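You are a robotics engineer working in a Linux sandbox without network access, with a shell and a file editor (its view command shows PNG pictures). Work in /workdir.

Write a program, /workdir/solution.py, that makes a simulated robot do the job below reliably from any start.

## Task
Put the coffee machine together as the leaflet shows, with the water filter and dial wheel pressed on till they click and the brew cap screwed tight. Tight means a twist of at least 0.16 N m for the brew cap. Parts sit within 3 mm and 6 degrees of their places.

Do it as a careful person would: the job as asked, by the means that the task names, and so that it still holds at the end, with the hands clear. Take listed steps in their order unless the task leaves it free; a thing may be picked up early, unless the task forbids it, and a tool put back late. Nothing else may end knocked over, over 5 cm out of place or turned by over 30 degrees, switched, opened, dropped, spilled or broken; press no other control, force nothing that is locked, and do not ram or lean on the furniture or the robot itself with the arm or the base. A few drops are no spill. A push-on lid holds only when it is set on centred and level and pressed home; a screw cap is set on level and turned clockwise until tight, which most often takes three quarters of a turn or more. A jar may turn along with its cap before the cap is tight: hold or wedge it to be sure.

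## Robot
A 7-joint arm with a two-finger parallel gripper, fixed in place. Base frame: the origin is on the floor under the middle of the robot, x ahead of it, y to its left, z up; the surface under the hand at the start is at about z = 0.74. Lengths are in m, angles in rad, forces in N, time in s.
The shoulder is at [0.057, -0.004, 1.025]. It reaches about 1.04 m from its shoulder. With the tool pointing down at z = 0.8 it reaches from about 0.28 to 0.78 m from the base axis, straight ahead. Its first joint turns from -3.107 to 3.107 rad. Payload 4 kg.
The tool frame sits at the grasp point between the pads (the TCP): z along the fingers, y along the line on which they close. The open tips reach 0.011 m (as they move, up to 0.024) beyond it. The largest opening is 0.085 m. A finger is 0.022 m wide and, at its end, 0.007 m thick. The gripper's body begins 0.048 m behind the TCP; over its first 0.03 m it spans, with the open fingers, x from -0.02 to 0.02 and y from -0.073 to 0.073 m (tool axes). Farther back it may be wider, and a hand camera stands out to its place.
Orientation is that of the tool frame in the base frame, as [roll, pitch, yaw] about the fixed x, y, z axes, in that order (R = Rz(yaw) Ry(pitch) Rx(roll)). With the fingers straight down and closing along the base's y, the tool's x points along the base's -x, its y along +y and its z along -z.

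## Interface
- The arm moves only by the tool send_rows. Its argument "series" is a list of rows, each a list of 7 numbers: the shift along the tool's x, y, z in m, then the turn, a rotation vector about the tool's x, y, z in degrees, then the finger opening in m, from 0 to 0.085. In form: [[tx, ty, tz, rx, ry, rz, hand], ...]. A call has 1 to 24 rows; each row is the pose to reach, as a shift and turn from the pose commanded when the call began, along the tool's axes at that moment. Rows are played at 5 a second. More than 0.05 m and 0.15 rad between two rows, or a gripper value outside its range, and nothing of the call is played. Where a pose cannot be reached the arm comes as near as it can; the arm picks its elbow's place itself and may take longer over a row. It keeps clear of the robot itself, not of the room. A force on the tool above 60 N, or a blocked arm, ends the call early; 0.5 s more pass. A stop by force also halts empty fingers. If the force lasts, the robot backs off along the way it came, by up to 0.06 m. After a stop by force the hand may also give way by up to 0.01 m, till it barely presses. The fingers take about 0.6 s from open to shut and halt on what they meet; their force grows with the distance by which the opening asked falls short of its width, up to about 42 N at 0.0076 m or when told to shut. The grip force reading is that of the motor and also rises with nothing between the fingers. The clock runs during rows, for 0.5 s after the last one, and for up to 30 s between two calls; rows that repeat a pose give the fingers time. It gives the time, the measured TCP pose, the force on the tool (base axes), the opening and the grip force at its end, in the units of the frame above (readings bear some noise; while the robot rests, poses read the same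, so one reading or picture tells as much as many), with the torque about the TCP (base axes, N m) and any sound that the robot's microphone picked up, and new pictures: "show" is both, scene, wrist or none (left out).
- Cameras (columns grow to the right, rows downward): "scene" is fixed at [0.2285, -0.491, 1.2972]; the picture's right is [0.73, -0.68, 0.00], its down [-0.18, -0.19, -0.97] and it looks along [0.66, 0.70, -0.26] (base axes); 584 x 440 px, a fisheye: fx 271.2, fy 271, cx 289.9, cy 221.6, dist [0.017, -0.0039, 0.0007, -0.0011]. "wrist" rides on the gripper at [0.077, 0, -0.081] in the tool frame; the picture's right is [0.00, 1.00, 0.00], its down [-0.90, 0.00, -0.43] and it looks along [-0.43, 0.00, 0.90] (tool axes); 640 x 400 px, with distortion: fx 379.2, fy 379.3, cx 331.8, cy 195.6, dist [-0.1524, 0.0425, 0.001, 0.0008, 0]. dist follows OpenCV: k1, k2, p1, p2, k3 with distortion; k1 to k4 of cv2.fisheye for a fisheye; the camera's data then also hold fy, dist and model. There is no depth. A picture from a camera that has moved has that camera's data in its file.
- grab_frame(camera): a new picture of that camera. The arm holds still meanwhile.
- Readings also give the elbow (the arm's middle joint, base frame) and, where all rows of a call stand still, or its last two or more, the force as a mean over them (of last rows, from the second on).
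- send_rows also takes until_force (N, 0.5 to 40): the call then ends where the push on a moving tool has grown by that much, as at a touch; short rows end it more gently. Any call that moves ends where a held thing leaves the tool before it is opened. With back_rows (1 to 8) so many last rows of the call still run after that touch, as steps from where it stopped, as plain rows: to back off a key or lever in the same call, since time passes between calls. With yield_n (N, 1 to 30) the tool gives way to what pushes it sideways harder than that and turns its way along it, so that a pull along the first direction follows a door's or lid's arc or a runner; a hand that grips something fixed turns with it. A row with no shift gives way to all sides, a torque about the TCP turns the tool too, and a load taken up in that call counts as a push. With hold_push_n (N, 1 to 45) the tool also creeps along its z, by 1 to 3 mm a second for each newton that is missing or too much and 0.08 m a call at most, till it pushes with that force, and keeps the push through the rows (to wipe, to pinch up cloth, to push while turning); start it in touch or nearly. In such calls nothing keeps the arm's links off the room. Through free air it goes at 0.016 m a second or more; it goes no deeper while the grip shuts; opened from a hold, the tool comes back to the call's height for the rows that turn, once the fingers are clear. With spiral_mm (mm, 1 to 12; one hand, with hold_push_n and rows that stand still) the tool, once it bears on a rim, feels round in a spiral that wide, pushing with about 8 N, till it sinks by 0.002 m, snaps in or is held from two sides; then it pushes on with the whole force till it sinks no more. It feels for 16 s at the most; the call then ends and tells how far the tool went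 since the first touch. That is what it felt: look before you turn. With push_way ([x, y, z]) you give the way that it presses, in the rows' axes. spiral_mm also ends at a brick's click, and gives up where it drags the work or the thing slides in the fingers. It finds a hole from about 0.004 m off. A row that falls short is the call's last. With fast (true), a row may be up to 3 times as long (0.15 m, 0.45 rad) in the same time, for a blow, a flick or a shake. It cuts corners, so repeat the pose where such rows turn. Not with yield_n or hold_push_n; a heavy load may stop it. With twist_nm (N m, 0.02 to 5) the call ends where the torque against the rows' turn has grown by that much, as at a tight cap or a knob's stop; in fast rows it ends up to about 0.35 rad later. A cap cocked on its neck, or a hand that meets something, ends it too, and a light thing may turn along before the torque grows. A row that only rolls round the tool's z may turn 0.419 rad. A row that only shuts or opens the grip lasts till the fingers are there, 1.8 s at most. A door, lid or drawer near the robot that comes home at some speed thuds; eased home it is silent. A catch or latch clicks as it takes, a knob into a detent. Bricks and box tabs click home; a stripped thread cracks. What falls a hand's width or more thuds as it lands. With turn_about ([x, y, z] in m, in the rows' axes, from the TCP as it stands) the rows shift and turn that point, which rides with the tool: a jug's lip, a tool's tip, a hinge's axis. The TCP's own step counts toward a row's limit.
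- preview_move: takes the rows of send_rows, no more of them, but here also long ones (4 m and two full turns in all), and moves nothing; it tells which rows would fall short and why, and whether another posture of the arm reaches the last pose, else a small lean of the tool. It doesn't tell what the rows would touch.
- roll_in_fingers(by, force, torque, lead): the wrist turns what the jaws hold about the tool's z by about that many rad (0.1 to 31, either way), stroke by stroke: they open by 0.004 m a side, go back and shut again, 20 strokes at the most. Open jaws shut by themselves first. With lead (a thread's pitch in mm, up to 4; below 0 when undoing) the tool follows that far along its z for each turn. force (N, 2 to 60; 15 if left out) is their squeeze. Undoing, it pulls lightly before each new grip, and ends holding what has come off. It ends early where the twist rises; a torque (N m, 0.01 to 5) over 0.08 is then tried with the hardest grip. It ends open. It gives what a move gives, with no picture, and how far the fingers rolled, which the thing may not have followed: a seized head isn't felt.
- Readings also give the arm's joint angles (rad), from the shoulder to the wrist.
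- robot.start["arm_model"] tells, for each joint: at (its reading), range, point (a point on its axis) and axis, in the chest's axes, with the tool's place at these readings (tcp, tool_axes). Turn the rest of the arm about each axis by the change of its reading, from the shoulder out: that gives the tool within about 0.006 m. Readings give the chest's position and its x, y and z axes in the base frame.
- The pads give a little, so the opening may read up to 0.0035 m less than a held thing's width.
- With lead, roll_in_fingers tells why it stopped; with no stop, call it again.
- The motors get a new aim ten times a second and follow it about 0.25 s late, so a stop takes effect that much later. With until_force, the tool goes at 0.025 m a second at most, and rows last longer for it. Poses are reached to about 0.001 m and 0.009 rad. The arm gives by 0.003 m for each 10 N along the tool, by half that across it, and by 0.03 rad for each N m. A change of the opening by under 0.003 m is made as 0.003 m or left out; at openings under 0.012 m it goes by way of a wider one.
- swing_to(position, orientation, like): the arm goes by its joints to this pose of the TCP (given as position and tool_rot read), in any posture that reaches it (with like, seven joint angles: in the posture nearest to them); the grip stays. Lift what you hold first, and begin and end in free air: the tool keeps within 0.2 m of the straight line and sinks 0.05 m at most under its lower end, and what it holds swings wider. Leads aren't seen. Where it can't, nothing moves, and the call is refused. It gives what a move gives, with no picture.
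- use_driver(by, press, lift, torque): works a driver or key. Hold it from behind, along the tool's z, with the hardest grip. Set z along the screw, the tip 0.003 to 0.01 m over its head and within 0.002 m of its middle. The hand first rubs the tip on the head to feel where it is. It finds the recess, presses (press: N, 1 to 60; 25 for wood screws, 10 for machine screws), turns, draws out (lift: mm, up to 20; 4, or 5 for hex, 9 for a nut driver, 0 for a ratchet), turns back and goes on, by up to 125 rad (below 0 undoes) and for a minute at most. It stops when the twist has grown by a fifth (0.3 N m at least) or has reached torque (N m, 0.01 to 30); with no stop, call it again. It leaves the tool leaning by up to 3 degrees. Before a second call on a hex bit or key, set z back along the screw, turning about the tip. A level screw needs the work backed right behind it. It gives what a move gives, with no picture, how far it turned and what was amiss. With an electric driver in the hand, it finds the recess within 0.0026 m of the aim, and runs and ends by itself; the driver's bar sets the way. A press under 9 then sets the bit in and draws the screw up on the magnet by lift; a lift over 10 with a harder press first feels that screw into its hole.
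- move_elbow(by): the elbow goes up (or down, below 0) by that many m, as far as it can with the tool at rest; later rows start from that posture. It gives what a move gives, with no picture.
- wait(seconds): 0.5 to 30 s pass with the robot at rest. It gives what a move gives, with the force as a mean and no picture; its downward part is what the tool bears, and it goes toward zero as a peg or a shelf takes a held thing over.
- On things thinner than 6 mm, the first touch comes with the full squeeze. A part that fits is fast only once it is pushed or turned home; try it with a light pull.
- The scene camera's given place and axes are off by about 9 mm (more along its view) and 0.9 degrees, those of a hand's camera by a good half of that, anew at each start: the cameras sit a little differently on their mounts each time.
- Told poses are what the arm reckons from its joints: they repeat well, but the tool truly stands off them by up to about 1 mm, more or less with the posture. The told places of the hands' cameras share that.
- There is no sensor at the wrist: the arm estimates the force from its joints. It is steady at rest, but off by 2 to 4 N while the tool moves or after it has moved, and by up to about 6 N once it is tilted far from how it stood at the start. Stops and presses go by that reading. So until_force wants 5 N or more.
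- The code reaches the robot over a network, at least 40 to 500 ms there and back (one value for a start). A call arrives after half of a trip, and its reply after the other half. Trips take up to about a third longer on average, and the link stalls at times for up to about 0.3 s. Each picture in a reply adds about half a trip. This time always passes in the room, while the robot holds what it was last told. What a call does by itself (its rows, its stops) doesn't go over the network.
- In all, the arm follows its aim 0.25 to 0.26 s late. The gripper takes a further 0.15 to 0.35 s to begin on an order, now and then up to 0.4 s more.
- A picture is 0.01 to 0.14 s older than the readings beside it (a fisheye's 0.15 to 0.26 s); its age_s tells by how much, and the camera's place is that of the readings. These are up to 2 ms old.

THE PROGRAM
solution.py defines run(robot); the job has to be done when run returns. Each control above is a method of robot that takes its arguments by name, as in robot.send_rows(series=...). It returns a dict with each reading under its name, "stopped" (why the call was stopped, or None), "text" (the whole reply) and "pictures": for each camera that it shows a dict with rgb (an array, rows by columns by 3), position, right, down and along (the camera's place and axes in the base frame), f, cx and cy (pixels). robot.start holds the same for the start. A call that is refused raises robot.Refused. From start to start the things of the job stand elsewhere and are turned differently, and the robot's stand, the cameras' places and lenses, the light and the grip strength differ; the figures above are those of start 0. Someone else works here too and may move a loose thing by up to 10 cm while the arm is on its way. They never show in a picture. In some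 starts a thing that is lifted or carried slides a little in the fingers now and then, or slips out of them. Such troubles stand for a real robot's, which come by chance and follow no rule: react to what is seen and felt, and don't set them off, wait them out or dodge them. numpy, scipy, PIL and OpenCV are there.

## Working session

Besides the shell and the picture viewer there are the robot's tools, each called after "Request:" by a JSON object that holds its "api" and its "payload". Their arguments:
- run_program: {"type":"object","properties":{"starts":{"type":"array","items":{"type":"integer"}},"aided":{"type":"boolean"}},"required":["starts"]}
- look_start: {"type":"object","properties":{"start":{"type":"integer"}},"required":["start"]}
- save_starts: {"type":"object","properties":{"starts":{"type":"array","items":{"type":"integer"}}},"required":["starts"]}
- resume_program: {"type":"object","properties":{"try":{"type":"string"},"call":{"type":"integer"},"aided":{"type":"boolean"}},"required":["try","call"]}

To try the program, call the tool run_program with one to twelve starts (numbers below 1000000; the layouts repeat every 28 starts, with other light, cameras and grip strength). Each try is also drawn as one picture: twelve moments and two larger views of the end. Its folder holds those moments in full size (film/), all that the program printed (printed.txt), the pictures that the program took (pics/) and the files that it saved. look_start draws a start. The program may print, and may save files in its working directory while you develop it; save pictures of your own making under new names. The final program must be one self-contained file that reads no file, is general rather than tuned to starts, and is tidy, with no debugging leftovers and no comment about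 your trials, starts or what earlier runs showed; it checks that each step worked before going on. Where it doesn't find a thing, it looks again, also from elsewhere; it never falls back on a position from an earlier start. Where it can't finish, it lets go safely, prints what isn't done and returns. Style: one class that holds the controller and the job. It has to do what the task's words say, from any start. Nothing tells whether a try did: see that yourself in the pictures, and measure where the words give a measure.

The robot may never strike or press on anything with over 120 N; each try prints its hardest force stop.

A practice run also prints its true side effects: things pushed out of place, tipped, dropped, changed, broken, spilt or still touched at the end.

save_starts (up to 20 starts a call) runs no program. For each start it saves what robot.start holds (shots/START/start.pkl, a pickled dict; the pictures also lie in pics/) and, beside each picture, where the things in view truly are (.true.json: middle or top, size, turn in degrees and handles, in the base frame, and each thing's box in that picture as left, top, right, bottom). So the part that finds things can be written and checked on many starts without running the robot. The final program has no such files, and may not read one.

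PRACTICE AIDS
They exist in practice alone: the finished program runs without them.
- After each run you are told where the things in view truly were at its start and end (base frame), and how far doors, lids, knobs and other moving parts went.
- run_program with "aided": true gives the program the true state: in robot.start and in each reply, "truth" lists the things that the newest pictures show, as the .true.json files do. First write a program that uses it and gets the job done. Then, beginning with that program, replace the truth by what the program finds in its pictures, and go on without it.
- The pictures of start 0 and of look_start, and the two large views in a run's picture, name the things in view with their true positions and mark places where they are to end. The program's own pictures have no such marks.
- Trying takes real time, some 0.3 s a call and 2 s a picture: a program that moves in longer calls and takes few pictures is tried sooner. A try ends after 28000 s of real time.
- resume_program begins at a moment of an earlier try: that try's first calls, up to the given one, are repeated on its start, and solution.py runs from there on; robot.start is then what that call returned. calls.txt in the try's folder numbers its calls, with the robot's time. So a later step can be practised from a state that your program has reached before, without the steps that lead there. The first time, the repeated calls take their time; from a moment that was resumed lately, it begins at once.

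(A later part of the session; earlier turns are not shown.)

```bash
cd /workdir && ls && cat build.py && cat src/00_head.py src/10_models.py
```

```text
P.pkl
P2.pkl
__pycache__
a.png
b.png
br.py
build.py
c.png
core.py
dev.py
h1.py
lay.py
lay0.png
lay1.png
m1.py
m2.py
m3.py
m4.py
m5.py
m_scene0.png
m_scene1.png
m_wrist0.png
m_wrist1.png
meas.py
mm.py
mont.py
pics
reach.py
rect.py
runs
shots
sol.py
solution.py
src
start0
tab.py
view.py
import glob
open('/workdir/sol.py','w').write(''.join(open(f).read() for f in sorted(glob.glob('/workdir/src/[0-9]*.py'))).rstrip()+'\n')
"""Puts the coffee machine together in the order of its leaflet.

Every thing has a small solid model. The wrist camera finds the things by fitting the models'
edges to its pictures, and its own mount is calibrated on the machine. A planner picks grasps
that the arm can reach both where a part lies and at its seat, with a regrasp on the table if
need be. Each part is measured in the hand, seated under a force guard and then checked.

Model sizes are in millimetres, all else is in metres and radians. A pose is a 4 x 4 matrix.
"""
from itertools import product
from types import SimpleNamespace as Bag

import cv2
import numpy as np
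from scipy.spatial.transform import Rotation

MM = 1e-3
DEG = np.pi / 180
TABLE = 0.74
OPEN = 0.085
UP = np.array([0.0, 0.0, 1.0])
inverse = np.linalg.inv
norm = np.linalg.norm


# ---------------------------------------------------------------- poses

def frame(position=(0, 0, 0), rotation=(0, 0, 0)):
    """A pose from a position and a rotation vector or matrix."""
    rotation = np.asarray(rotation, float)
    pose = np.eye(4)
    pose[:3, :3] = cv2.Rodrigues(rotation)[0] if rotation.ndim == 1 else rotation
    pose[:3, 3] = position
    return pose


def spin(angle):
    return frame(rotation=UP * angle)


def shifted(pose, by):
    moved = pose.copy()
    moved[..., :3, 3] += by
    return moved


def apply(pose, points):
    return points @ pose[:3, :3].T + pose[:3, 3]


def unit(vectors):
    return vectors / (norm(vectors, axis=-1, keepdims=True) + 1e-12)


def rotation_of(pose):
    return Rotation.from_matrix(pose[:3, :3]).as_rotvec()


def between(start, end, share):
    step = inverse(start) @ end
    return start @ frame(step[:3, 3] * share, rotation_of(step) * share)


def line(start, end, step=0.02):
    """Poses along the straight way from start (left out) to end."""
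    way = inverse(start) @ end
    count = int(max(norm(way[:3, 3]), 0.15 * norm(rotation_of(way))) / step) + 1
    return [between(start, end, (k + 1) / count) for k in range(count)]


def pointing_down(heading, lean=0.0):
    """Fingers down and the camera's side toward the heading; the wrist leans to that side."""
    return spin(heading) @ frame(rotation=(np.pi, 0, 0)) @ frame(rotation=(0, -lean, 0))


# ---------------------------------------------------------------- models

def outline(z, half_x, half_y=None, radius=0.0):
    """The corners of a level rounded rectangle, or of a circle if there is no half_y."""
    if half_y is None:
        angles = np.arange(32) * np.pi / 16
        return np.column_stack([half_x * np.cos(angles), half_x * np.sin(angles), np.full(32, z)])
    arc = np.linspace(0, np.pi / 2, 5) if radius else np.array([np.pi / 4])
    return np.array([(sx * (half_x - radius) + radius * np.cos(a), sy * (half_y - radius) + radius * np.sin(a), z)
                     for k, (sx, sy) in enumerate(((1, 1), (-1, 1), (-1, -1), (1, -1))) for a in arc + k * np.pi / 2])


def loft(colour, rings, at=(0, 0, 0), turn=(0, 0, 0), ends=(True, True), wall=0):
    """A skin over outlines, up the outside of a body and down its inside. No colour: only a mark."""
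    place = frame(np.array(at) * MM, turn)
    local = np.array([outline(*ring) for ring in rings]) * MM
    v = apply(place, local)
    w = np.roll(v, -1, 1)
    side = unit(np.cross(w[1:] - v[:-1], v[1:] - w[:-1]))
    axis = np.broadcast_to(place[:3, 2], v[:1].shape)
    bands = np.concatenate([axis if rings[-1][0] < rings[0][0] else -axis, side, axis])
    edges = [np.stack([v, w, bands[:-1], bands[1:]], -2), np.stack([v[:-1], v[1:], side, np.roll(side, 1, 1)], -2)]
    faces = [np.stack([v[:-1], w[:-1], w[1:]], -2), np.stack([v[:-1], w[1:], v[1:]], -2)]
    for closed, a, b in zip(ends, (w[0], v[-1]), (v[0], w[-1])):
        if closed:
            faces.append(np.stack([a, b, np.broadcast_to(a.mean(0), a.shape)], -2))
    low, high = local.min((0, 1)), local.max((0, 1))
    radius = high[0] if len(rings[0]) == 2 else sum(rings[0][3:]) * MM
    solid = Bag(pose=place @ frame((low + high) / 2), half=(high - low) / 2, radius=radius, wall=wall * MM)
    return Bag(colour=colour, solid=solid, edges=np.concatenate([e.reshape(-1, 4, 3) for e in edges]),
               faces=np.concatenate([f.reshape(-1, 3, 3) for f in faces]))


def model(lofts, spacing=2.0):
    """Points on the edges (with the normals on both sides), faces, coloured spots and solids."""
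    edges = np.concatenate([piece.edges for piece in lofts])
    counts = np.diff(np.round(np.cumsum(norm(edges[:, 1] - edges[:, 0], axis=1)) / (spacing * MM)), prepend=0)
    share = np.concatenate([(np.arange(n) + 0.5) / n for n in counts if n])[:, None]
    a, b, left, right = np.repeat(edges, counts.astype(int), 0).transpose(1, 0, 2)
    dice = np.random.default_rng(0)
    spots = []
    for piece in lofts:
        if piece.colour:
            area = norm(np.cross(piece.faces[:, 1] - piece.faces[:, 0], piece.faces[:, 2] - piece.faces[:, 0]), axis=1)
            chosen = piece.faces[dice.choice(len(area), int(area.sum() / (5 * spacing * MM) ** 2) + 25, p=area / area.sum())]
            spots.append((piece.colour, (chosen * dice.dirichlet((1, 1, 1), len(chosen))[..., None]).sum(1)))
    points = a + share * (b - a)
    return Bag(points=points, along=unit(b - a), left=left, right=right, crease=(left * right).sum(1) < 0.85,
               faces=np.concatenate([piece.faces for piece in lofts]), spots=spots,
               solids=[piece.solid for piece in lofts if piece.colour],
               skin=np.concatenate([points[::6]] + [s[::2] for _, s in spots]))


def distance(solid, pose, points):
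    """How far the points lie outside a solid of a thing at this pose."""
    p = np.abs(apply(inverse(pose @ solid.pose), points))
    x, y = p[:, 0] - solid.half[0] + solid.radius, p[:, 1] - solid.half[1] + solid.radius
    across = np.hypot(np.maximum(x, 0), np.maximum(y, 0)) + np.minimum(np.maximum(x, y), 0) - solid.radius
    if solid.wall:
        across = np.maximum(across, -across - solid.wall)
    upright = p[:, 2] - solid.half[2]
    return np.hypot(np.maximum(across, 0), np.maximum(upright, 0)) + np.minimum(np.maximum(across, upright), 0)


def fingertip(opening):
    """How far the tips reach beyond the TCP: the fingers swing on 57 mm links."""
    return 0.057 * np.sqrt(1 - (opening / 0.114 - 0.094) ** 2) - 0.0321


def finger_profile(opening):
    """Sections of a finger from its tip backward: z, half width, inner y and outer y."""
    tip, gap = fingertip(opening) / MM, opening / MM / 2
    return [(tip, 11, gap, gap + 7), (tip - 22, 11, gap, gap + 13), (tip - 36, 11, gap, gap + 23),
            (tip - 39, 19, gap + 2, gap + 26), (-48, 20, 0, max(gap + 31, 58)), (-78, 20, 0, 70)]


def finger_faces(opening):
    """A cover for what the fingers hide in a picture, in tool axes."""
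    sections = finger_profile(opening)[:5]
    corners = np.array([[(x * (half + 1.5), y, z + 1) for x, y in ((1, inner - 1), (1, outer + 2), (-1, outer + 2), (-1, inner - 1))]
                        for z, half, inner, outer in sections]) * MM
    after = np.roll(corners, -1, 1)
    faces = np.concatenate([np.stack(t, -2).reshape(-1, 3, 3) for t in
                            ((corners[:-1], after[:-1], after[1:]), (corners[:-1], after[1:], corners[1:]))])
    return np.concatenate([faces, faces * (1, -1, 1)])


def hand_points(opening):
    """Points on the fingers, the gripper's body, what is mounted on it and the wrist, in tool axes."""
    sections = np.array(finger_profile(opening))
    points = [(x * half, side * y, z) for a, b in zip(sections, sections[1:])
              for z, half, inner, outer in np.linspace(a, b, int((a[0] - b[0]) / 8) + 2)[:-1]
              for x, y, side in product((-1, 0, 1), np.linspace(inner, outer, int((outer - inner) / 16) + 2), (-1, 1))]
    for box in (((-58, -38), (-22, 0, 22), (-118, -97, -76)), ((58, 76, 95), (-22, 0, 22), (-112, -92, -72)),
                ((52, 72), (-46, -15, 15, 46), (-165, -130))):
        points += product(*box)
    points += [(r * np.cos(a), r * np.sin(a), z) for a in np.arange(10) * np.pi / 5
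               for z, r in zip(range(-85, -370, -28), np.linspace(38, 50, 11))]
    return np.array(points) * MM


MACHINE_BODY = [loft("black", [(3.1, 110, 116), (16, 110, 116)], ends=(False, False)),
                loft("red", [(16, 54.8, 69), (135, 54.8, 69)], at=(-52.3, 44.9, 0), ends=(False, True))]
MACHINE_HULL = model(MACHINE_BODY, 5)
MACHINE = model(MACHINE_BODY + [
    loft("black", [(16, 21), (30, 21)], at=(62.9, -56.3, 0), ends=(False, True)),
    loft("steel", [(30, 4), (41, 4), (42, 3)], at=(62.9, -56.3, 0), ends=(False, True)),
    loft("steel", [(135, 26), (142.6, 26), (142.6, 22.6), (135.2, 22.6)], at=(-52.4, 70.1, 0), ends=(False, False)),
    loft(None, [(135.2, 7.3, 7.3), (135.1, 7.3, 7.3)], at=(-52.3, -5.9, 0), ends=(False, False)),
    loft(None, [(14.6, 29.7, 40.8), (8, 29.7, 40.8)], at=(-52.4, -67.4, 0), ends=(False, False)),
    loft(None, [(14.6, 43.2, 29.7), (8, 43.2, 29.7)], at=(59, 72, 0), ends=(False, False)),
    loft(None, [(0.2, 29.8, 24.6), (0.1, 29.8, 24.6)], at=(-52.4, -24.1, 51.1), turn=(np.pi / 2, 0, 0), ends=(False, False)),
], 3.5)
```

```bash
cd /workdir && cat src/20_parts.py src/40_arm.py core.py
```

```text
def part(name, lofts, seat, turns, grips, **more):
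    """A loose part, upright on its own origin.

    seat: its place in the machine's axes. turns: in how many headings it fits there (0: in any).
    grips: (middle, closing axis, width, cost); "round" stands for any level axis.
    """
    shape = model(lofts)
    return Bag(name=name, shape=shape, seat=frame(np.array(seat) * MM), turns=turns, grips=grips, **more)


PARTS = [
    part("capsule bin",
         [loft("grey", [(0, 28.1, 37.9, 5), (44.4, 28.1, 37.9, 5), (44.4, 25.2, 35, 1), (3, 25.2, 35, 1)], at=(0, 5.6, 0), wall=3),
          loft("steel", [(30, 13.2, 5.7, 2), (39.5, 13.2, 5.7, 2)], at=(0, -37.9, 0))],
         seat=(-52.4, 8.3, 30), turns=1, grips=[]),
    part("drip cup",
         [loft("black", [(0, 29.1, 40.1, 4), (31.4, 29.1, 40.1, 4), (31.4, 26.2, 37.2, 1), (3, 26.2, 37.2, 1)], wall=3)],
         seat=(-52.4, -67.4, 8), turns=2, grips=[]),
    part("drip grid",
         [loft("steel", [(6, 28.8, 39.8, 4), (14, 28.8, 39.8, 4)]), loft("black", [(0, 25, 36, 1), (6, 25, 36, 1)])]
         + [loft(None, [(14.1, 19, 1.4), (14, 19, 1.4)], at=(0, 8 * k - 28, 0), ends=(False, False)) for k in range(8)],
         seat=(-52.4, -67.4, 34), turns=2, grips=[]),
    part("dial wheel",
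         [loft("steel", [(0, 16.1), (16.8, 16.1), (19, 14.1)])],
         seat=(62.9, -56.3, 30), turns=0, grips=[]),
    part("water tank",
         [loft("clear", [(0, 42.6, 29, 3.6), (114.8, 42.6, 29, 3.6), (114.8, 40, 26.4, 1), (114, 40, 26.4, 1)], ends=(False, False), wall=3)],
         seat=(59, 72, 8), turns=2, grips=[]),
    part("water filter",
         [loft("white", [(0, 17.5), (0.5, 18), (50, 18), (54, 15)]), loft("blue", [(54, 6.9), (98.6, 6.9)])],
         seat=(59, 72, 11), turns=0, grips=[]),
    part("tank lid",
         [loft("black", [(6.3, 42.6, 29.1, 4.3), (10, 42.6, 29.1, 4.3)]), loft("black", [(0, 39.6, 26.1, 1), (6.3, 39.6, 26.1, 1)]),
          loft("black", [(10, 20.1, 7.1, 4.5), (23.1, 20.1, 7.1, 4.5), (25.2, 18, 5, 2.4)])],
         seat=(59, 72, 117), turns=2, grips=[]),
    part("brew chamber",
         [loft("gold", [(0, 21.1), (0.9, 22), (48, 22), (48, 18.2), (46.5, 16.6), (30, 16.6)])],
         seat=(-52.4, 70.1, 105), turns=0, grips=[]),
    part("coffee capsule",
         [loft("purple", [(0, 15.1), (0.9, 16), (21.2, 16), (27.1, 13.6), (30, 6)])],
         seat=(-52.4, 70.1, 135), turns=0, grips=[]),
    part("brew cap",
         [loft("black", [(0, 29), (44, 29)]), loft("steel", [(44, 30.1), (45, 30.1), (50.2, 26), (52, 10)])],
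         seat=(-52.4, 70.1, 135), turns=0, grips=[]),
    part("coffee spout",
         [loft("steel", [(17, 12.1, 39.2, 6.4), (31, 12.1, 39.2, 6.4), (32, 11.1, 38.2, 5.4)]),
          loft("steel", [(0, 6, 6), (0.7, 6.7, 6.7), (17, 6.7, 6.7)], at=(0, 27.1, 0)),
          loft("black", [(0, 7.4), (8, 8.8), (17, 8.8)], at=(0, -27.2, 0))],
         seat=(-52.3, -33, 118), turns=1, grips=[]),
]


# ---------------------------------------------------------------- the arm

SWIVELS = np.array([0, -20, 20, -40, 40]) * DEG


def about_z(angles):
    c, s, zero = np.cos(angles), np.sin(angles), np.zeros_like(angles)
    return np.stack([c, -s, zero, s, c, zero, zero, zero, zero + 1], -1).reshape(*angles.shape, 3, 3)


def about_y(angles):
    return about_z(angles)[..., [1, 2, 0], :][..., [1, 2, 0]]


def arm_from(start):
    told = start["arm_model"]
    points = np.array(told["point"] + [told["tcp"]])
    upper, fore, hand = norm(np.diff(points[[1, 3, 5, 7]], axis=0), axis=1)
    limits = np.array(told["range"])
    limits[3, 0] = 0.27
    return Bag(shoulder=np.array(start["chest position"]) + (*points[0, :2], points[1, 2]),
               upper=upper, fore=fore, hand=hand, limits=limits)


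def tool_at(arm, q):
    """The tool's pose at these joint angles, to about a centimetre."""
    pose = frame(arm.shoulder)
    for roll, bend, length in ((q[0], q[1], arm.upper), (-q[2], q[3], arm.fore), (-q[4], q[5], arm.hand)):
        pose = pose @ spin(roll) @ frame(rotation=(0, bend, 0)) @ frame(UP * length)
    return pose @ spin(np.pi - q[6])


def postures(arm, poses):
    """Joint angles for each pose and each swivel of the elbow: [..., swivel, joint]."""
    rotation = poses[..., None, :3, :3]
    wrist = poses[..., None, :3, 3] - arm.hand * rotation[..., 2] - arm.shoulder
    reach = norm(wrist, axis=-1, keepdims=True)
    out = wrist / reach
    above = unit(UP - out * out[..., 2:])
    aside = above * np.cos(SWIVELS)[:, None] + np.cross(out, above) * np.sin(SWIVELS)[:, None]
    rise = np.arccos(np.clip((arm.upper ** 2 + reach ** 2 - arm.fore ** 2) / (2 * arm.upper * reach), -1, 1))
    upper = out * np.cos(rise) + aside * np.sin(rise)
    ahead = np.where((upper[..., :2] * out[..., :2]).sum(-1) < 0, -1.0, 1.0)
    q1 = np.arctan2(ahead * upper[..., 1], ahead * upper[..., 0])
    q2 = ahead * np.arccos(np.clip(upper[..., 2], -1, 1))
    axes = about_z(q1) @ about_y(q2)
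    fore = (unit(wrist - arm.upper * upper)[..., None, :] @ axes)[..., 0, :]
    q3 = -np.arctan2(fore[..., 1], fore[..., 0])
    q4 = np.arccos(np.clip(fore[..., 2], -1, 1))
    rest = (axes @ about_z(-q3) @ about_y(q4)).swapaxes(-1, -2) @ rotation * (-1, -1, 1)
    q5 = -np.arctan2(rest[..., 1, 2], rest[..., 0, 2])
    q6 = np.arccos(np.clip(rest[..., 2, 2], -1, 1))
    q7 = -np.arctan2(rest[..., 2, 1], -rest[..., 2, 0])
    return np.stack([q1, q2, q3, q4, q5, q6, q7], -1)


def strain(arm, paths):
    """How awkward each path [..., pose] is at each swivel; infinite where the arm cannot follow it."""
    q = postures(arm, paths)
    room = np.minimum(q - arm.limits[:, 0], arm.limits[:, 1] - q)
    room[..., 5] = np.minimum(room[..., 5], q[..., 5])
    cost = (np.maximum(0, 1 - room / 0.4) ** 2).sum(-1).max(-2) + 0.6 * np.abs(SWIVELS)
    jump = np.abs(np.diff(q, axis=-3, prepend=q[..., :1, :, :])).max((-1, -3))
    return np.where((room.min((-1, -3)) < 0.06) | (jump > 2), np.inf, cost)


def within_reach(arm, pose):
    """The pose, drawn level toward the shoulder or away from it as far as the arm needs."""
    wrist = pose[:3, 3] - arm.hand * pose[:3, 2] - arm.shoulder
    spans = np.sqrt(np.maximum(np.array([0.28, 0.715]) ** 2 - wrist[2] ** 2, 0.01))
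    level = norm(wrist[:2])
    return shifted(pose, (*wrist[:2] * (np.clip(level, *spans) / level - 1), 0))


from types import SimpleNamespace as Bag
import cv2
import numpy as np
from scipy.spatial.transform import Rotation
MM=1e-3
def turn(vector):
    return cv2.Rodrigues(np.asarray(vector, float))[0]
def frame(position=(0, 0, 0), rotation=(0, 0, 0)):
    pose = np.eye(4)
    pose[:3, :3] = turn(rotation) if np.ndim(rotation) == 1 else rotation
    pose[:3, 3] = position
    return pose
inverse=np.linalg.inv
def apply(pose, points):
    return points @ pose[:3, :3].T + pose[:3, 3]
def unit(v):
    return v / (np.linalg.norm(v, axis=-1, keepdims=True) + 1e-12)

def outline(z, half_x, half_y=None, radius=0.0):
    if half_y is None:
        a = np.arange(32) * np.pi / 16
        return np.column_stack([half_x * np.cos(a), half_x * np.sin(a), np.full(32, z)])
    arc = np.linspace(0, np.pi / 2, 5) if radius else np.array([np.pi / 4])
    return np.array([(sx * (half_x - radius) + radius * np.cos(a), sy * (half_y - radius) + radius * np.sin(a), z)
                     for k, (sx, sy) in enumerate(((1, 1), (-1, 1), (-1, -1), (1, -1))) for a in arc + k * np.pi / 2])

def loft(colour, rings, at=(0, 0, 0), ends=(True, True), rotation=(0,0,0)):
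    v = apply(frame(at,rotation),np.array([outline(*r) for r in rings])) * MM
    w = np.roll(v, -1, 1)
    side = unit(np.cross(w[1:] - v[:-1], v[1:] - w[:-1]))
    rim = [unit(np.cross(v[k, 0] - v[k].mean(0), v[k, 1] - v[k].mean(0))) * s for k, s in ((0, -1), (-1, 1))]
    bands = np.concatenate([np.broadcast_to(rim[0], v[:1].shape), side, np.broadcast_to(rim[1], v[:1].shape)])
    if rings[-1][0]<rings[0][0]: bands[0]*=-1
    edges = np.concatenate([np.stack([v, w, bands[:-1], bands[1:]], -2).reshape(-1, 4, 3),
                            np.stack([v[:-1], v[1:], side, np.roll(side, 1, 1)], -2).reshape(-1, 4, 3)])
    faces = [np.stack([v[:-1], w[:-1], w[1:]], -2), np.stack([v[:-1], w[1:], v[1:]], -2)]
    if ends[0]: faces.append(np.stack([w[0], v[0], np.broadcast_to(v[0].mean(0), v[0].shape)], -2))
    if ends[1]: faces.append(np.stack([v[-1], w[-1], np.broadcast_to(v[-1].mean(0), v[0].shape)], -2))
    return Bag(colour=colour, edges=edges, faces=np.concatenate([f.reshape(-1, 3, 3) for f in faces]))

def shape(lofts, spacing, like=None):
    edges = np.concatenate([l.edges for l in lofts])
    if like is None:
        length = np.linalg.norm(edges[:, 1] - edges[:, 0], axis=1)/(spacing*MM)
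        count = np.round(np.cumsum(length)); count=np.diff(count,prepend=0).astype(int)
        k = np.repeat(np.arange(len(edges)), count)
        t = np.concatenate([(np.arange(n) + 0.5) / n for n in count if n])[:, None]
    else: k,t=like.k,like.t
    a, b, left, right = edges[k].transpose(1, 0, 2)
    return Bag(k=k,t=t,points=a + t * (b - a), along=unit(b - a), left=left, right=right, crease=(left * right).sum(1) < 0.85,
               faces=np.concatenate([l.faces for l in lofts]),edges=edges,owner=np.concatenate([np.full(len(l.edges),i) for i,l in enumerate(lofts)])[k])

def hidden(points, faces, slack=0.8*MM):
    """points, faces in camera axes"""
    a, b, c = faces.transpose(1, 0, 2).astype(np.float32)
    p = points.astype(np.float32)
    planes = [np.cross(a, b), np.cross(b, c), np.cross(c, a)]
    volume = (a * planes[1]).sum(1)
    u, v, w = (p @ (n * np.sign(volume)[:, None]).T for n in planes)
    near = (1 - slack / np.linalg.norm(p, axis=1))[:, None]
    return ((u >= 0) & (v >= 0) & (w >= 0) & (np.abs(volume) < near * (u + v + w))).any(1)

def visible(sh, pose, others=None):
    eye = inverse(pose)[:3, 3]
    ray = unit(eye - sh.points)
    l, r = (ray * sh.left).sum(1), (ray * sh.right).sum(1)
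    k = np.flatnonzero(((l > 0) != (r > 0)) | (sh.crease & (l > 0)))
    faces = apply(pose, sh.faces)
    if others is not None: faces = np.concatenate([faces, others])
    return k[~hidden(apply(pose, sh.points[k]), faces)]

def project(lens, points):
    z = np.maximum(points[..., 2], 1e-3)
    x, y = np.clip(points[..., 0] / z,-1.5,1.5), np.clip(points[..., 1] / z,-1.5,1.5)
    k1, k2, p1, p2, k3 = lens.dist
    r = x * x + y * y
    g = 1 + r * (k1 + r * (k2 + r * k3))
    return np.stack([lens.fx * (x * g + 2 * p1 * x * y + p2 * (r + 2 * x * x)) + lens.cx,
                     lens.fy * (y * g + p1 * (r + 2 * y * y) + 2 * p2 * x * y) + lens.cy], -1)

def make_view(pic,tool=None):
    rgb=pic['rgb']
    tone=cv2.GaussianBlur(np.log(rgb.astype(np.float32)+40),(0,0),0.6)
    noise=float(np.median(np.linalg.norm(tone[:,2:]-tone[:,:-2],axis=2)))/2
    return Bag(rgb=rgb,tone=tone,noise=noise,tool=tool,lens=Bag(fx=pic['f'],fy=pic['fy'],cx=pic['cx'],cy=pic['cy'],dist=pic['dist']),
        told=frame(pic['position'],Rotation.from_matrix(np.column_stack([pic['right'],pic['down'],pic['along']])).as_matrix()))

STEP=0.5
def profiles(view, uv, normal, reach):
    s = np.arange(-reach - 1, reach + 1.01, STEP)
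    tangent = normal[:, ::-1] * (1, -1)
    line = sum(cv2.remap(view.tone, (uv[:, None] + normal[:, None] * s[:, None] + tangent[:, None] * t).astype(np.float32), None,
                         cv2.INTER_LINEAR, borderMode=cv2.BORDER_REPLICATE) for t in (-2.2, -1.1, 0, 1.1, 2.2)) / 5
    d=line[:, 2:] - line[:, :-2]
    return s[1:-1], np.linalg.norm(d, axis=2), d.sum(2)

def peaks(view,uv,normal,reach):
    s,g,d=profiles(view,uv,normal,reach)
    a,b,c=g[:,:-2],g[:,1:-1],g[:,2:]; s=s[1:-1]
    top=(b>a)&(b>=c)
    strength=b*b/(b*b+(4*view.noise+.01)**2)
    score=top*strength*np.sqrt(b)*np.exp(-.5*(s/(0.5*reach))**2)
    j=score.argmax(1); i=np.arange(len(j))
    off=s[j]+STEP*.5*(a[i,j]-c[i,j])/np.minimum(a[i,j]-2*b[i,j]+c[i,j],-1e-9)*top[i,j]
    return off,strength[i,j]*top[i,j],np.sign(d[:,1:-1][i,j])
```

```bash
cd /workdir && cat dev.py meas.py view.py mm.py && cat solution.py
```

```text
import numpy as np, pickle, cv2, json
from scipy.spatial.transform import Rotation as Rot
def rv(v): return cv2.Rodrigues(np.asarray(v,float))[0]
def Rz(a): return rv([0,0,a])
def T(R,p):
    M=np.eye(4); M[:3,:3]=R; M[:3,3]=p; return M
def log(R): return Rot.from_matrix(R).as_rotvec()
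def down(yaw,tilt=0):
    """tool down, its x (camera side) toward yaw; tilt about tool y"""
    return Rz(yaw)@np.diag([1,-1,-1.])@rv([0,tilt,0])
class Kin:
    def __init__(s,st):
        m=st['arm_model']; s.at=np.array(m['at']); s.rng=np.array(m['range'])
        C=np.array(st['chest axes']).T; c=np.array(st['chest position'])
        s.pt=np.array(m['point'])@C.T+c; s.ax=np.array(m['axis'])@C.T; s.ax/=np.linalg.norm(s.ax,axis=1)[:,None]
        s.T0=T(Rot.from_euler('xyz',st['tool_rot']).as_matrix(),st['position'])
    def fk(s,q):
        R=np.eye(3);t=np.zeros(3);P=[];A=[]
        for p,a,d in zip(s.pt,s.ax,q-s.at):
            P.append(R@p+t);A.append(R@a); Q=rv(a*d); t=R@(p-Q@p)+t; R=R@Q
        return T(R,t)@s.T0,np.array(P),np.array(A)
    def ik(s,M,q0,it=60):
        q=np.array(q0,float); lo,hi=s.rng[:,0]+.03,s.rng[:,1]-.03; lo[3]=0.15
        lo[6]=-9;hi[6]=9
        for i in range(it):
            F,P,A=s.fk(q); e=np.r_[M[:3,3]-F[:3,3],0.3*log(M[:3,:3]@F[:3,:3].T)]
            J=np.vstack([np.cross(A,F[:3,3]-P).T,0.3*A.T]); Ji=J.T@np.linalg.inv(J@J.T+1e-4*np.eye(6))
            z=np.zeros(7); z[2]=-0.3*q[2]*(i<it-15)
            dq=Ji@e+z-Ji@(J@z); dq*=min(1,.4/np.abs(dq).max()); q=np.clip(q+dq,lo,hi)
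        q[6]=(q[6]+np.pi)%(2*np.pi)-np.pi
        return q,np.linalg.norm(e)
    def solve(s,M):
        w=M[:3,3]-0.31*M[:3,2]-s.pt[1]
        return s.ik(M,[np.arctan2(w[1],w[0]),.7,0,1.3,0,1.1,0])
CAMP=np.array([0.077,0,-0.081]); CAMR=np.column_stack([[0,1,0],[-.9026,0,-.4305],[-.4305,0,.9026]])
class Dev:
    def __init__(s,robot):
        s.rb=robot; s.r=robot.start; s.cmd=s.pose(); s.w=0.085; s.shots=[]; s.truth={}
        s.kin=Kin(robot.start) if 'arm_model' in robot.start else Kin(pickle.load(open('/workdir/shots/0/start.pkl','rb')))
        s.upd(s.r)
    def upd(s,r):
        s.r=r
        for t in r.get('truth',[]) or []: s.truth[t['name']]=t
    def pose(s,r=None):
        r=r or s.r; return T(Rot.from_euler('xyz',r['tool_rot']).as_matrix(),r['position'])
    def move(s,M,w=None,step=.04,rstep=.13,hold=1,**kw):
        if w is not None: s.w=w
        while True:
            D=np.linalg.inv(s.cmd)@M; d=D[:3,3]; v=log(D[:3,:3])
            n=int(max(1,np.ceil(np.linalg.norm(d)/step),np.ceil(np.linalg.norm(v)/rstep))); m=min(n,24-hold)
            ks=list(range(1,m+1))+[m]*(hold if m==n else 0)
            rows=[[float(x) for x in (*(d*k/n),*np.degrees(v*k/n),s.w)] for k in ks]
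            s.upd(s.rb.send_rows(series=rows,**kw))
            s.cmd=s.cmd@T(rv(v*m/n),d*m/n)
            if s.r['stopped']: s.cmd=s.pose(); print('STOP',s.r['stopped']); return s.r
            if m==n: return s.r
    def swing(s,M,q=None):
        if q is None: q,e=s.kin.solve(M)
        s.upd(s.rb.swing_to(position=[float(x) for x in M[:3,3]],orientation=[float(x) for x in Rot.from_matrix(M[:3,:3]).as_euler('xyz')],like=[float(x) for x in np.clip(q,-3.05,3.05)]))
        s.cmd=M.copy(); return s.r
    def shot(s,tag,cam='wrist'):
        r=s.rb.grab_frame(camera=cam); s.upd({**s.r,**r})
        s.shots.append(dict(tag=tag,tool=s.pose(),pic=r['pictures'][cam],truth=r.get('truth'),width=s.r.get('width')))
        return r
    def save(s): pickle.dump(s.shots,open('shots.pkl','wb'))
    def campose(s,target,yaw,elev,dist):
        """camera at azimuth yaw from target, elev = angle from the vertical"""
        R=down(yaw,-(elev-np.radians(25.5))); a=R@CAMR[:,2]
        return T(R,np.array(target)-a*dist-R@CAMP)
from core import *
import view as V, rect as RC, dev, pickle
NOM=frame(dev.CAMP,Rotation.from_matrix(dev.CAMR).as_matrix())
def fingers(w):
    return np.concatenate([loft('',[(-70,13,16),(-24,13,9),(14,13,6),],at=(0,s*(w*500+5),0)).faces for s in(-1,1)])
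def getviews(run,tag=None,idx=None):
    o=[]
    for i,s in enumerate(V.load(run)):
        if (idx is not None and i in idx) or (idx is None and s['tag']==tag):
            v=make_view(s['pic'],s['tool']); v.s=s; v.run=run; v.i=i; v.fing=apply(inverse(NOM),fingers(s['width'] or .085)); o.append(v)
    return o
def solve(views,build,par,free,o2c,spacing,reaches,prior={},verbose=True):
    """par: dict of scalars; o2c(par,view)->4x4; build(par)->lofts"""
    for reach in reaches:
        sh=shape(build(par),spacing); D=[]
        def lens(p,v): return Bag(fx=v.lens.fx*(1+p.get(v.run+'f',0)*1e-3),fy=v.lens.fy*(1+p.get(v.run+'f',0)*1e-3),cx=v.lens.cx+p.get(v.run+'cx',0),cy=v.lens.cy+p.get(v.run+'cy',0),dist=np.array(v.lens.dist)+[p.get(v.run+'k',0)*1e-3,0,0,0,0])
        for v in views:
            M=o2c(par,v); k=visible(sh,M,v.fing); L=lens(par,v); uv=project(L,apply(M,sh.points[k])); t=project(L,apply(M,sh.points[k]+sh.along[k]*1e-4))-uv
            ok=(uv>6).all(1)&(uv<(634,394)).all(1); k,uv,t=k[ok],uv[ok],t[ok]
            n=unit(t)[:,::-1]*(1,-1); off,w,pol=peaks(v,uv,n,reach); D.append((k,uv,n,off,w,pol)); v.dbg=(uv,n,off,w); v.k=k
        def res(p):
            s=shape(build(p),spacing,sh)
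            return np.concatenate([((project(lens(p,v),apply(o2c(p,v),s.points[k]))-uv)*n).sum(1)-off+p.get(v.run+'bias',0)*pol for v,(k,uv,n,off,w,pol) in zip(views,D)])
        r=res(par); J=np.column_stack([(res({**par,f:par.get(f,0)+.01})-r)/.01 for f in free]); w0=np.concatenate([d[4] for d in D]); dx=np.zeros(len(free))
        pr=np.array([1/prior.get(f,30)**2 for f in free]); x0=np.array([par.get(f,0) if f in prior else 0 for f in free])
        for it in range(8):
            e=r+J@dx; w=w0/(1+(e/(.15*reach+.1))**2); H=J.T@(J*w[:,None])+np.diag(pr); dx=-np.linalg.solve(H,J.T@(w*r)+pr*x0)
        for f,x in zip(free,dx): par[f]=par.get(f,0)+x
    sd=np.sqrt(np.diag(np.linalg.inv(H)))
    if verbose:
        print('med resid %.3f n=%d'%(np.median(np.abs(e[w0>.5])),(w0>.5).sum()))
        print(', '.join('%s=%.2f(%.2f)'%(f,par[f],s) for f,s in zip(free,sd) if not f.startswith('j')))
    return par
def draw(v,sc=2,crop=True,size=None):
    im=cv2.resize(V.tone(v.rgb[...,::-1]),None,fx=sc,fy=sc,interpolation=cv2.INTER_CUBIC); uv,n,off,w=v.dbg
    for p,o,ww in zip(uv,off,w): cv2.circle(im,tuple(np.round(((p+.5)*sc-.5)*16).astype(int)),14,(0,255,0) if abs(o)<.7 and ww>.4 else (255,0,0) if ww<=.4 else (0,0,255),-1,cv2.LINE_AA,4)
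    if crop:
        c=(uv.min(0)+uv.max(0))/2*sc; h=(uv.max(0)-uv.min(0)).max()*sc/2+12*sc
        im=cv2.resize(cv2.getRectSubPix(im,(int(2*h),int(2*h)),tuple(map(float,c))),(size,size),interpolation=cv2.INTER_AREA)
    im=im[::-1,::-1].copy(); cv2.putText(im,f'{v.run[4:]}:{v.i}',(5,15),0,.5,(0,255,255)); return im
def mount(p,run): return NOM@frame([p.get(run+a,0)*MM for a in 'xyz'],[p.get(run+'r'+a,0)*MM for a in 'xyz'])
def cam(p,v): return v.tool@frame([p.get(f'j{v.run}{v.i}'+a,0)*MM for a in 'xyz'],[p.get(f'j{v.run}{v.i}r'+a,0)*MM for a in 'xyz'])@mount(p,v.run)
import sys,pickle,cv2,numpy as np
from dev import *
def load(run): return pickle.load(open(f'runs/{run}/shots.pkl','rb'))
def tone(im,g=.6):
    im=im.astype(np.float32)/255; im=im/np.percentile(im,99.7); return (np.clip(im,0,1)**g*255).astype(np.uint8)
def mont(T,cols,out):
    T=list(T)+[np.zeros_like(T[0])]*(-len(T)%cols)
    cv2.imwrite(out,np.vstack([np.hstack(T[i*cols:i*cols+cols]) for i in range(len(T)//cols)]))
if __name__=='__main__':
    out,tag,crop,sc,cols=sys.argv[1],sys.argv[2].split(','),int(sys.argv[3]),float(sys.argv[4]),int(sys.argv[5]); T=[]
    for run in sys.argv[6:]:
        for i,s in enumerate(load(run)):
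            if any(t in s['tag'] for t in tag):
                im=tone(s['pic']['rgb'][...,::-1])
                if crop: im=im[200-crop:200+crop,330-crop:330+crop]
                im=cv2.resize(im[::-1,::-1],None,fx=sc,fy=sc,interpolation=cv2.INTER_CUBIC); cv2.putText(im,f'{run[4:]}:{i}',(5,15),0,.5,(0,255,255)); T.append(im)
    mont(T,cols,out); print(len(T))
import sys,cv2,numpy as np
# usage: mm.py out cols scale rot files...
out,cols,sc,rot=sys.argv[1],int(sys.argv[2]),float(sys.argv[3]),int(sys.argv[4])
T=[]
for f in sys.argv[5:]:
    im=cv2.imread(f)
    if rot: im=im[::-1,::-1].copy()
    im=cv2.resize(im,None,fx=sc,fy=sc,interpolation=cv2.INTER_CUBIC if sc>1 else cv2.INTER_AREA)
    if T and im.shape!=T[0].shape: im=cv2.resize(im,T[0].shape[1::-1])
    cv2.putText(im,f.split('/')[-1][:-4],(5,15),0,0.45,(0,255,255)); T.append(im)
T+=[np.zeros_like(T[0])]*(-len(T)%cols)
cv2.imwrite(out,np.vstack([np.hstack(T[i*cols:i*cols+cols]) for i in range(len(T)//cols)]))
import sys,time; sys.path.insert(0,'/workdir')
from dev import *
def run(robot):
    t0=time.time()
    d=Dev(robot)
    def goto(M,z=1.0):
        q,e=d.kin.solve(M)
        if e>2e-3 or abs(q[6])>3.0: print('skip',e,q.round(2)); return False
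        up=d.cmd.copy(); up[2,3]=max(up[2,3],z); d.move(up,hold=0)
        H=M.copy(); H[2,3]=max(H[2,3],z)
        try: d.swing(H)
        except robot.Refused as ex: print('refused',ex); return False
        d.move(M,hold=2)
        return True
    m=d.truth['coffee machine']; R=Rz(np.radians(m['yaw'])); c=np.array([*m['centre'][:2],0.74]); ya=np.radians(m['yaw'])
    V=[((0,0,.05),a,el,.36) for a in (-90,0,90,180) for el in (10,35)]
    V+=[((-.052,-.02,.045),-90,68,.22),((-.052,-.02,.045),-80,62,.22),((-.052,-.02,.045),-100,62,.22)]
    for p,a,el,dist in V:
        if goto(d.campose(c+R@np.array(p),ya+np.radians(a),np.radians(el),dist)): d.shot('coffee machine')
    for n in ('water filter','coffee spout','dial wheel'):
        t=d.truth[n]; c=np.array(t['centre']); ya=np.radians(t['yaw'])
        for a,el in ((0,5),(45,45),(135,45),(225,45),(315,45),(0,64),(90,60),(180,64),(270,60)):
            M=d.campose(c,ya+np.radians(a),np.radians(el),.17)
            pts=np.array([[x,y,z] for x in(-.04,0,.05,.11) for y in (-.07,0,.07) for z in (0.02,-.05,-.12,-.2) if not (z>0 and x!=0)])@M[:3,:3].T+M[:3,3]
            bad=False
            for o in d.truth.values():
                if o is t: continue
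                l=(pts-o['centre'])@Rz(np.radians(o['yaw']))
                if (np.abs(l)<np.array(o['size'])/2+.02).all(1).any(): bad=True
            if not bad and goto(M,.96): d.shot(n)
    sc=robot.start['pictures']['scene']; a=sc['along'].copy()
    p=sc['position']+a*.27-[0,0,.06]; az=np.arctan2(a[1],a[0])
    for yaw,ws in ((az+np.pi/2,(.085,)),(az,(.085,.058,.032,.014)),(az+np.pi,(.085,))):
        if goto(T(down(yaw),p)):
            for w in ws: d.move(d.cmd,w=w,hold=6); d.shot('hand','scene'); d.shot('fing')
    d.save()
    if goto(T(down(0),[.34,.12,.80]),.95):
        for w in (.085,.07,.058,.044,.032,.014,0):
            d.move(T(down(0),[.34,.12,.772]),w=w,hold=5)
            r=d.move(T(down(0),[.34,.12,.745]),step=.0012,hold=0,until_force=6); print(w,r['width'],r['position'],r['force'],r['grasp_force'])
            r=robot.wait(seconds=.5); print('   ',r['position'],r['force']); d.upd(r); d.cmd=d.pose()
        print(r['text']); print(list(r))
    print(time.time()-t0)
```

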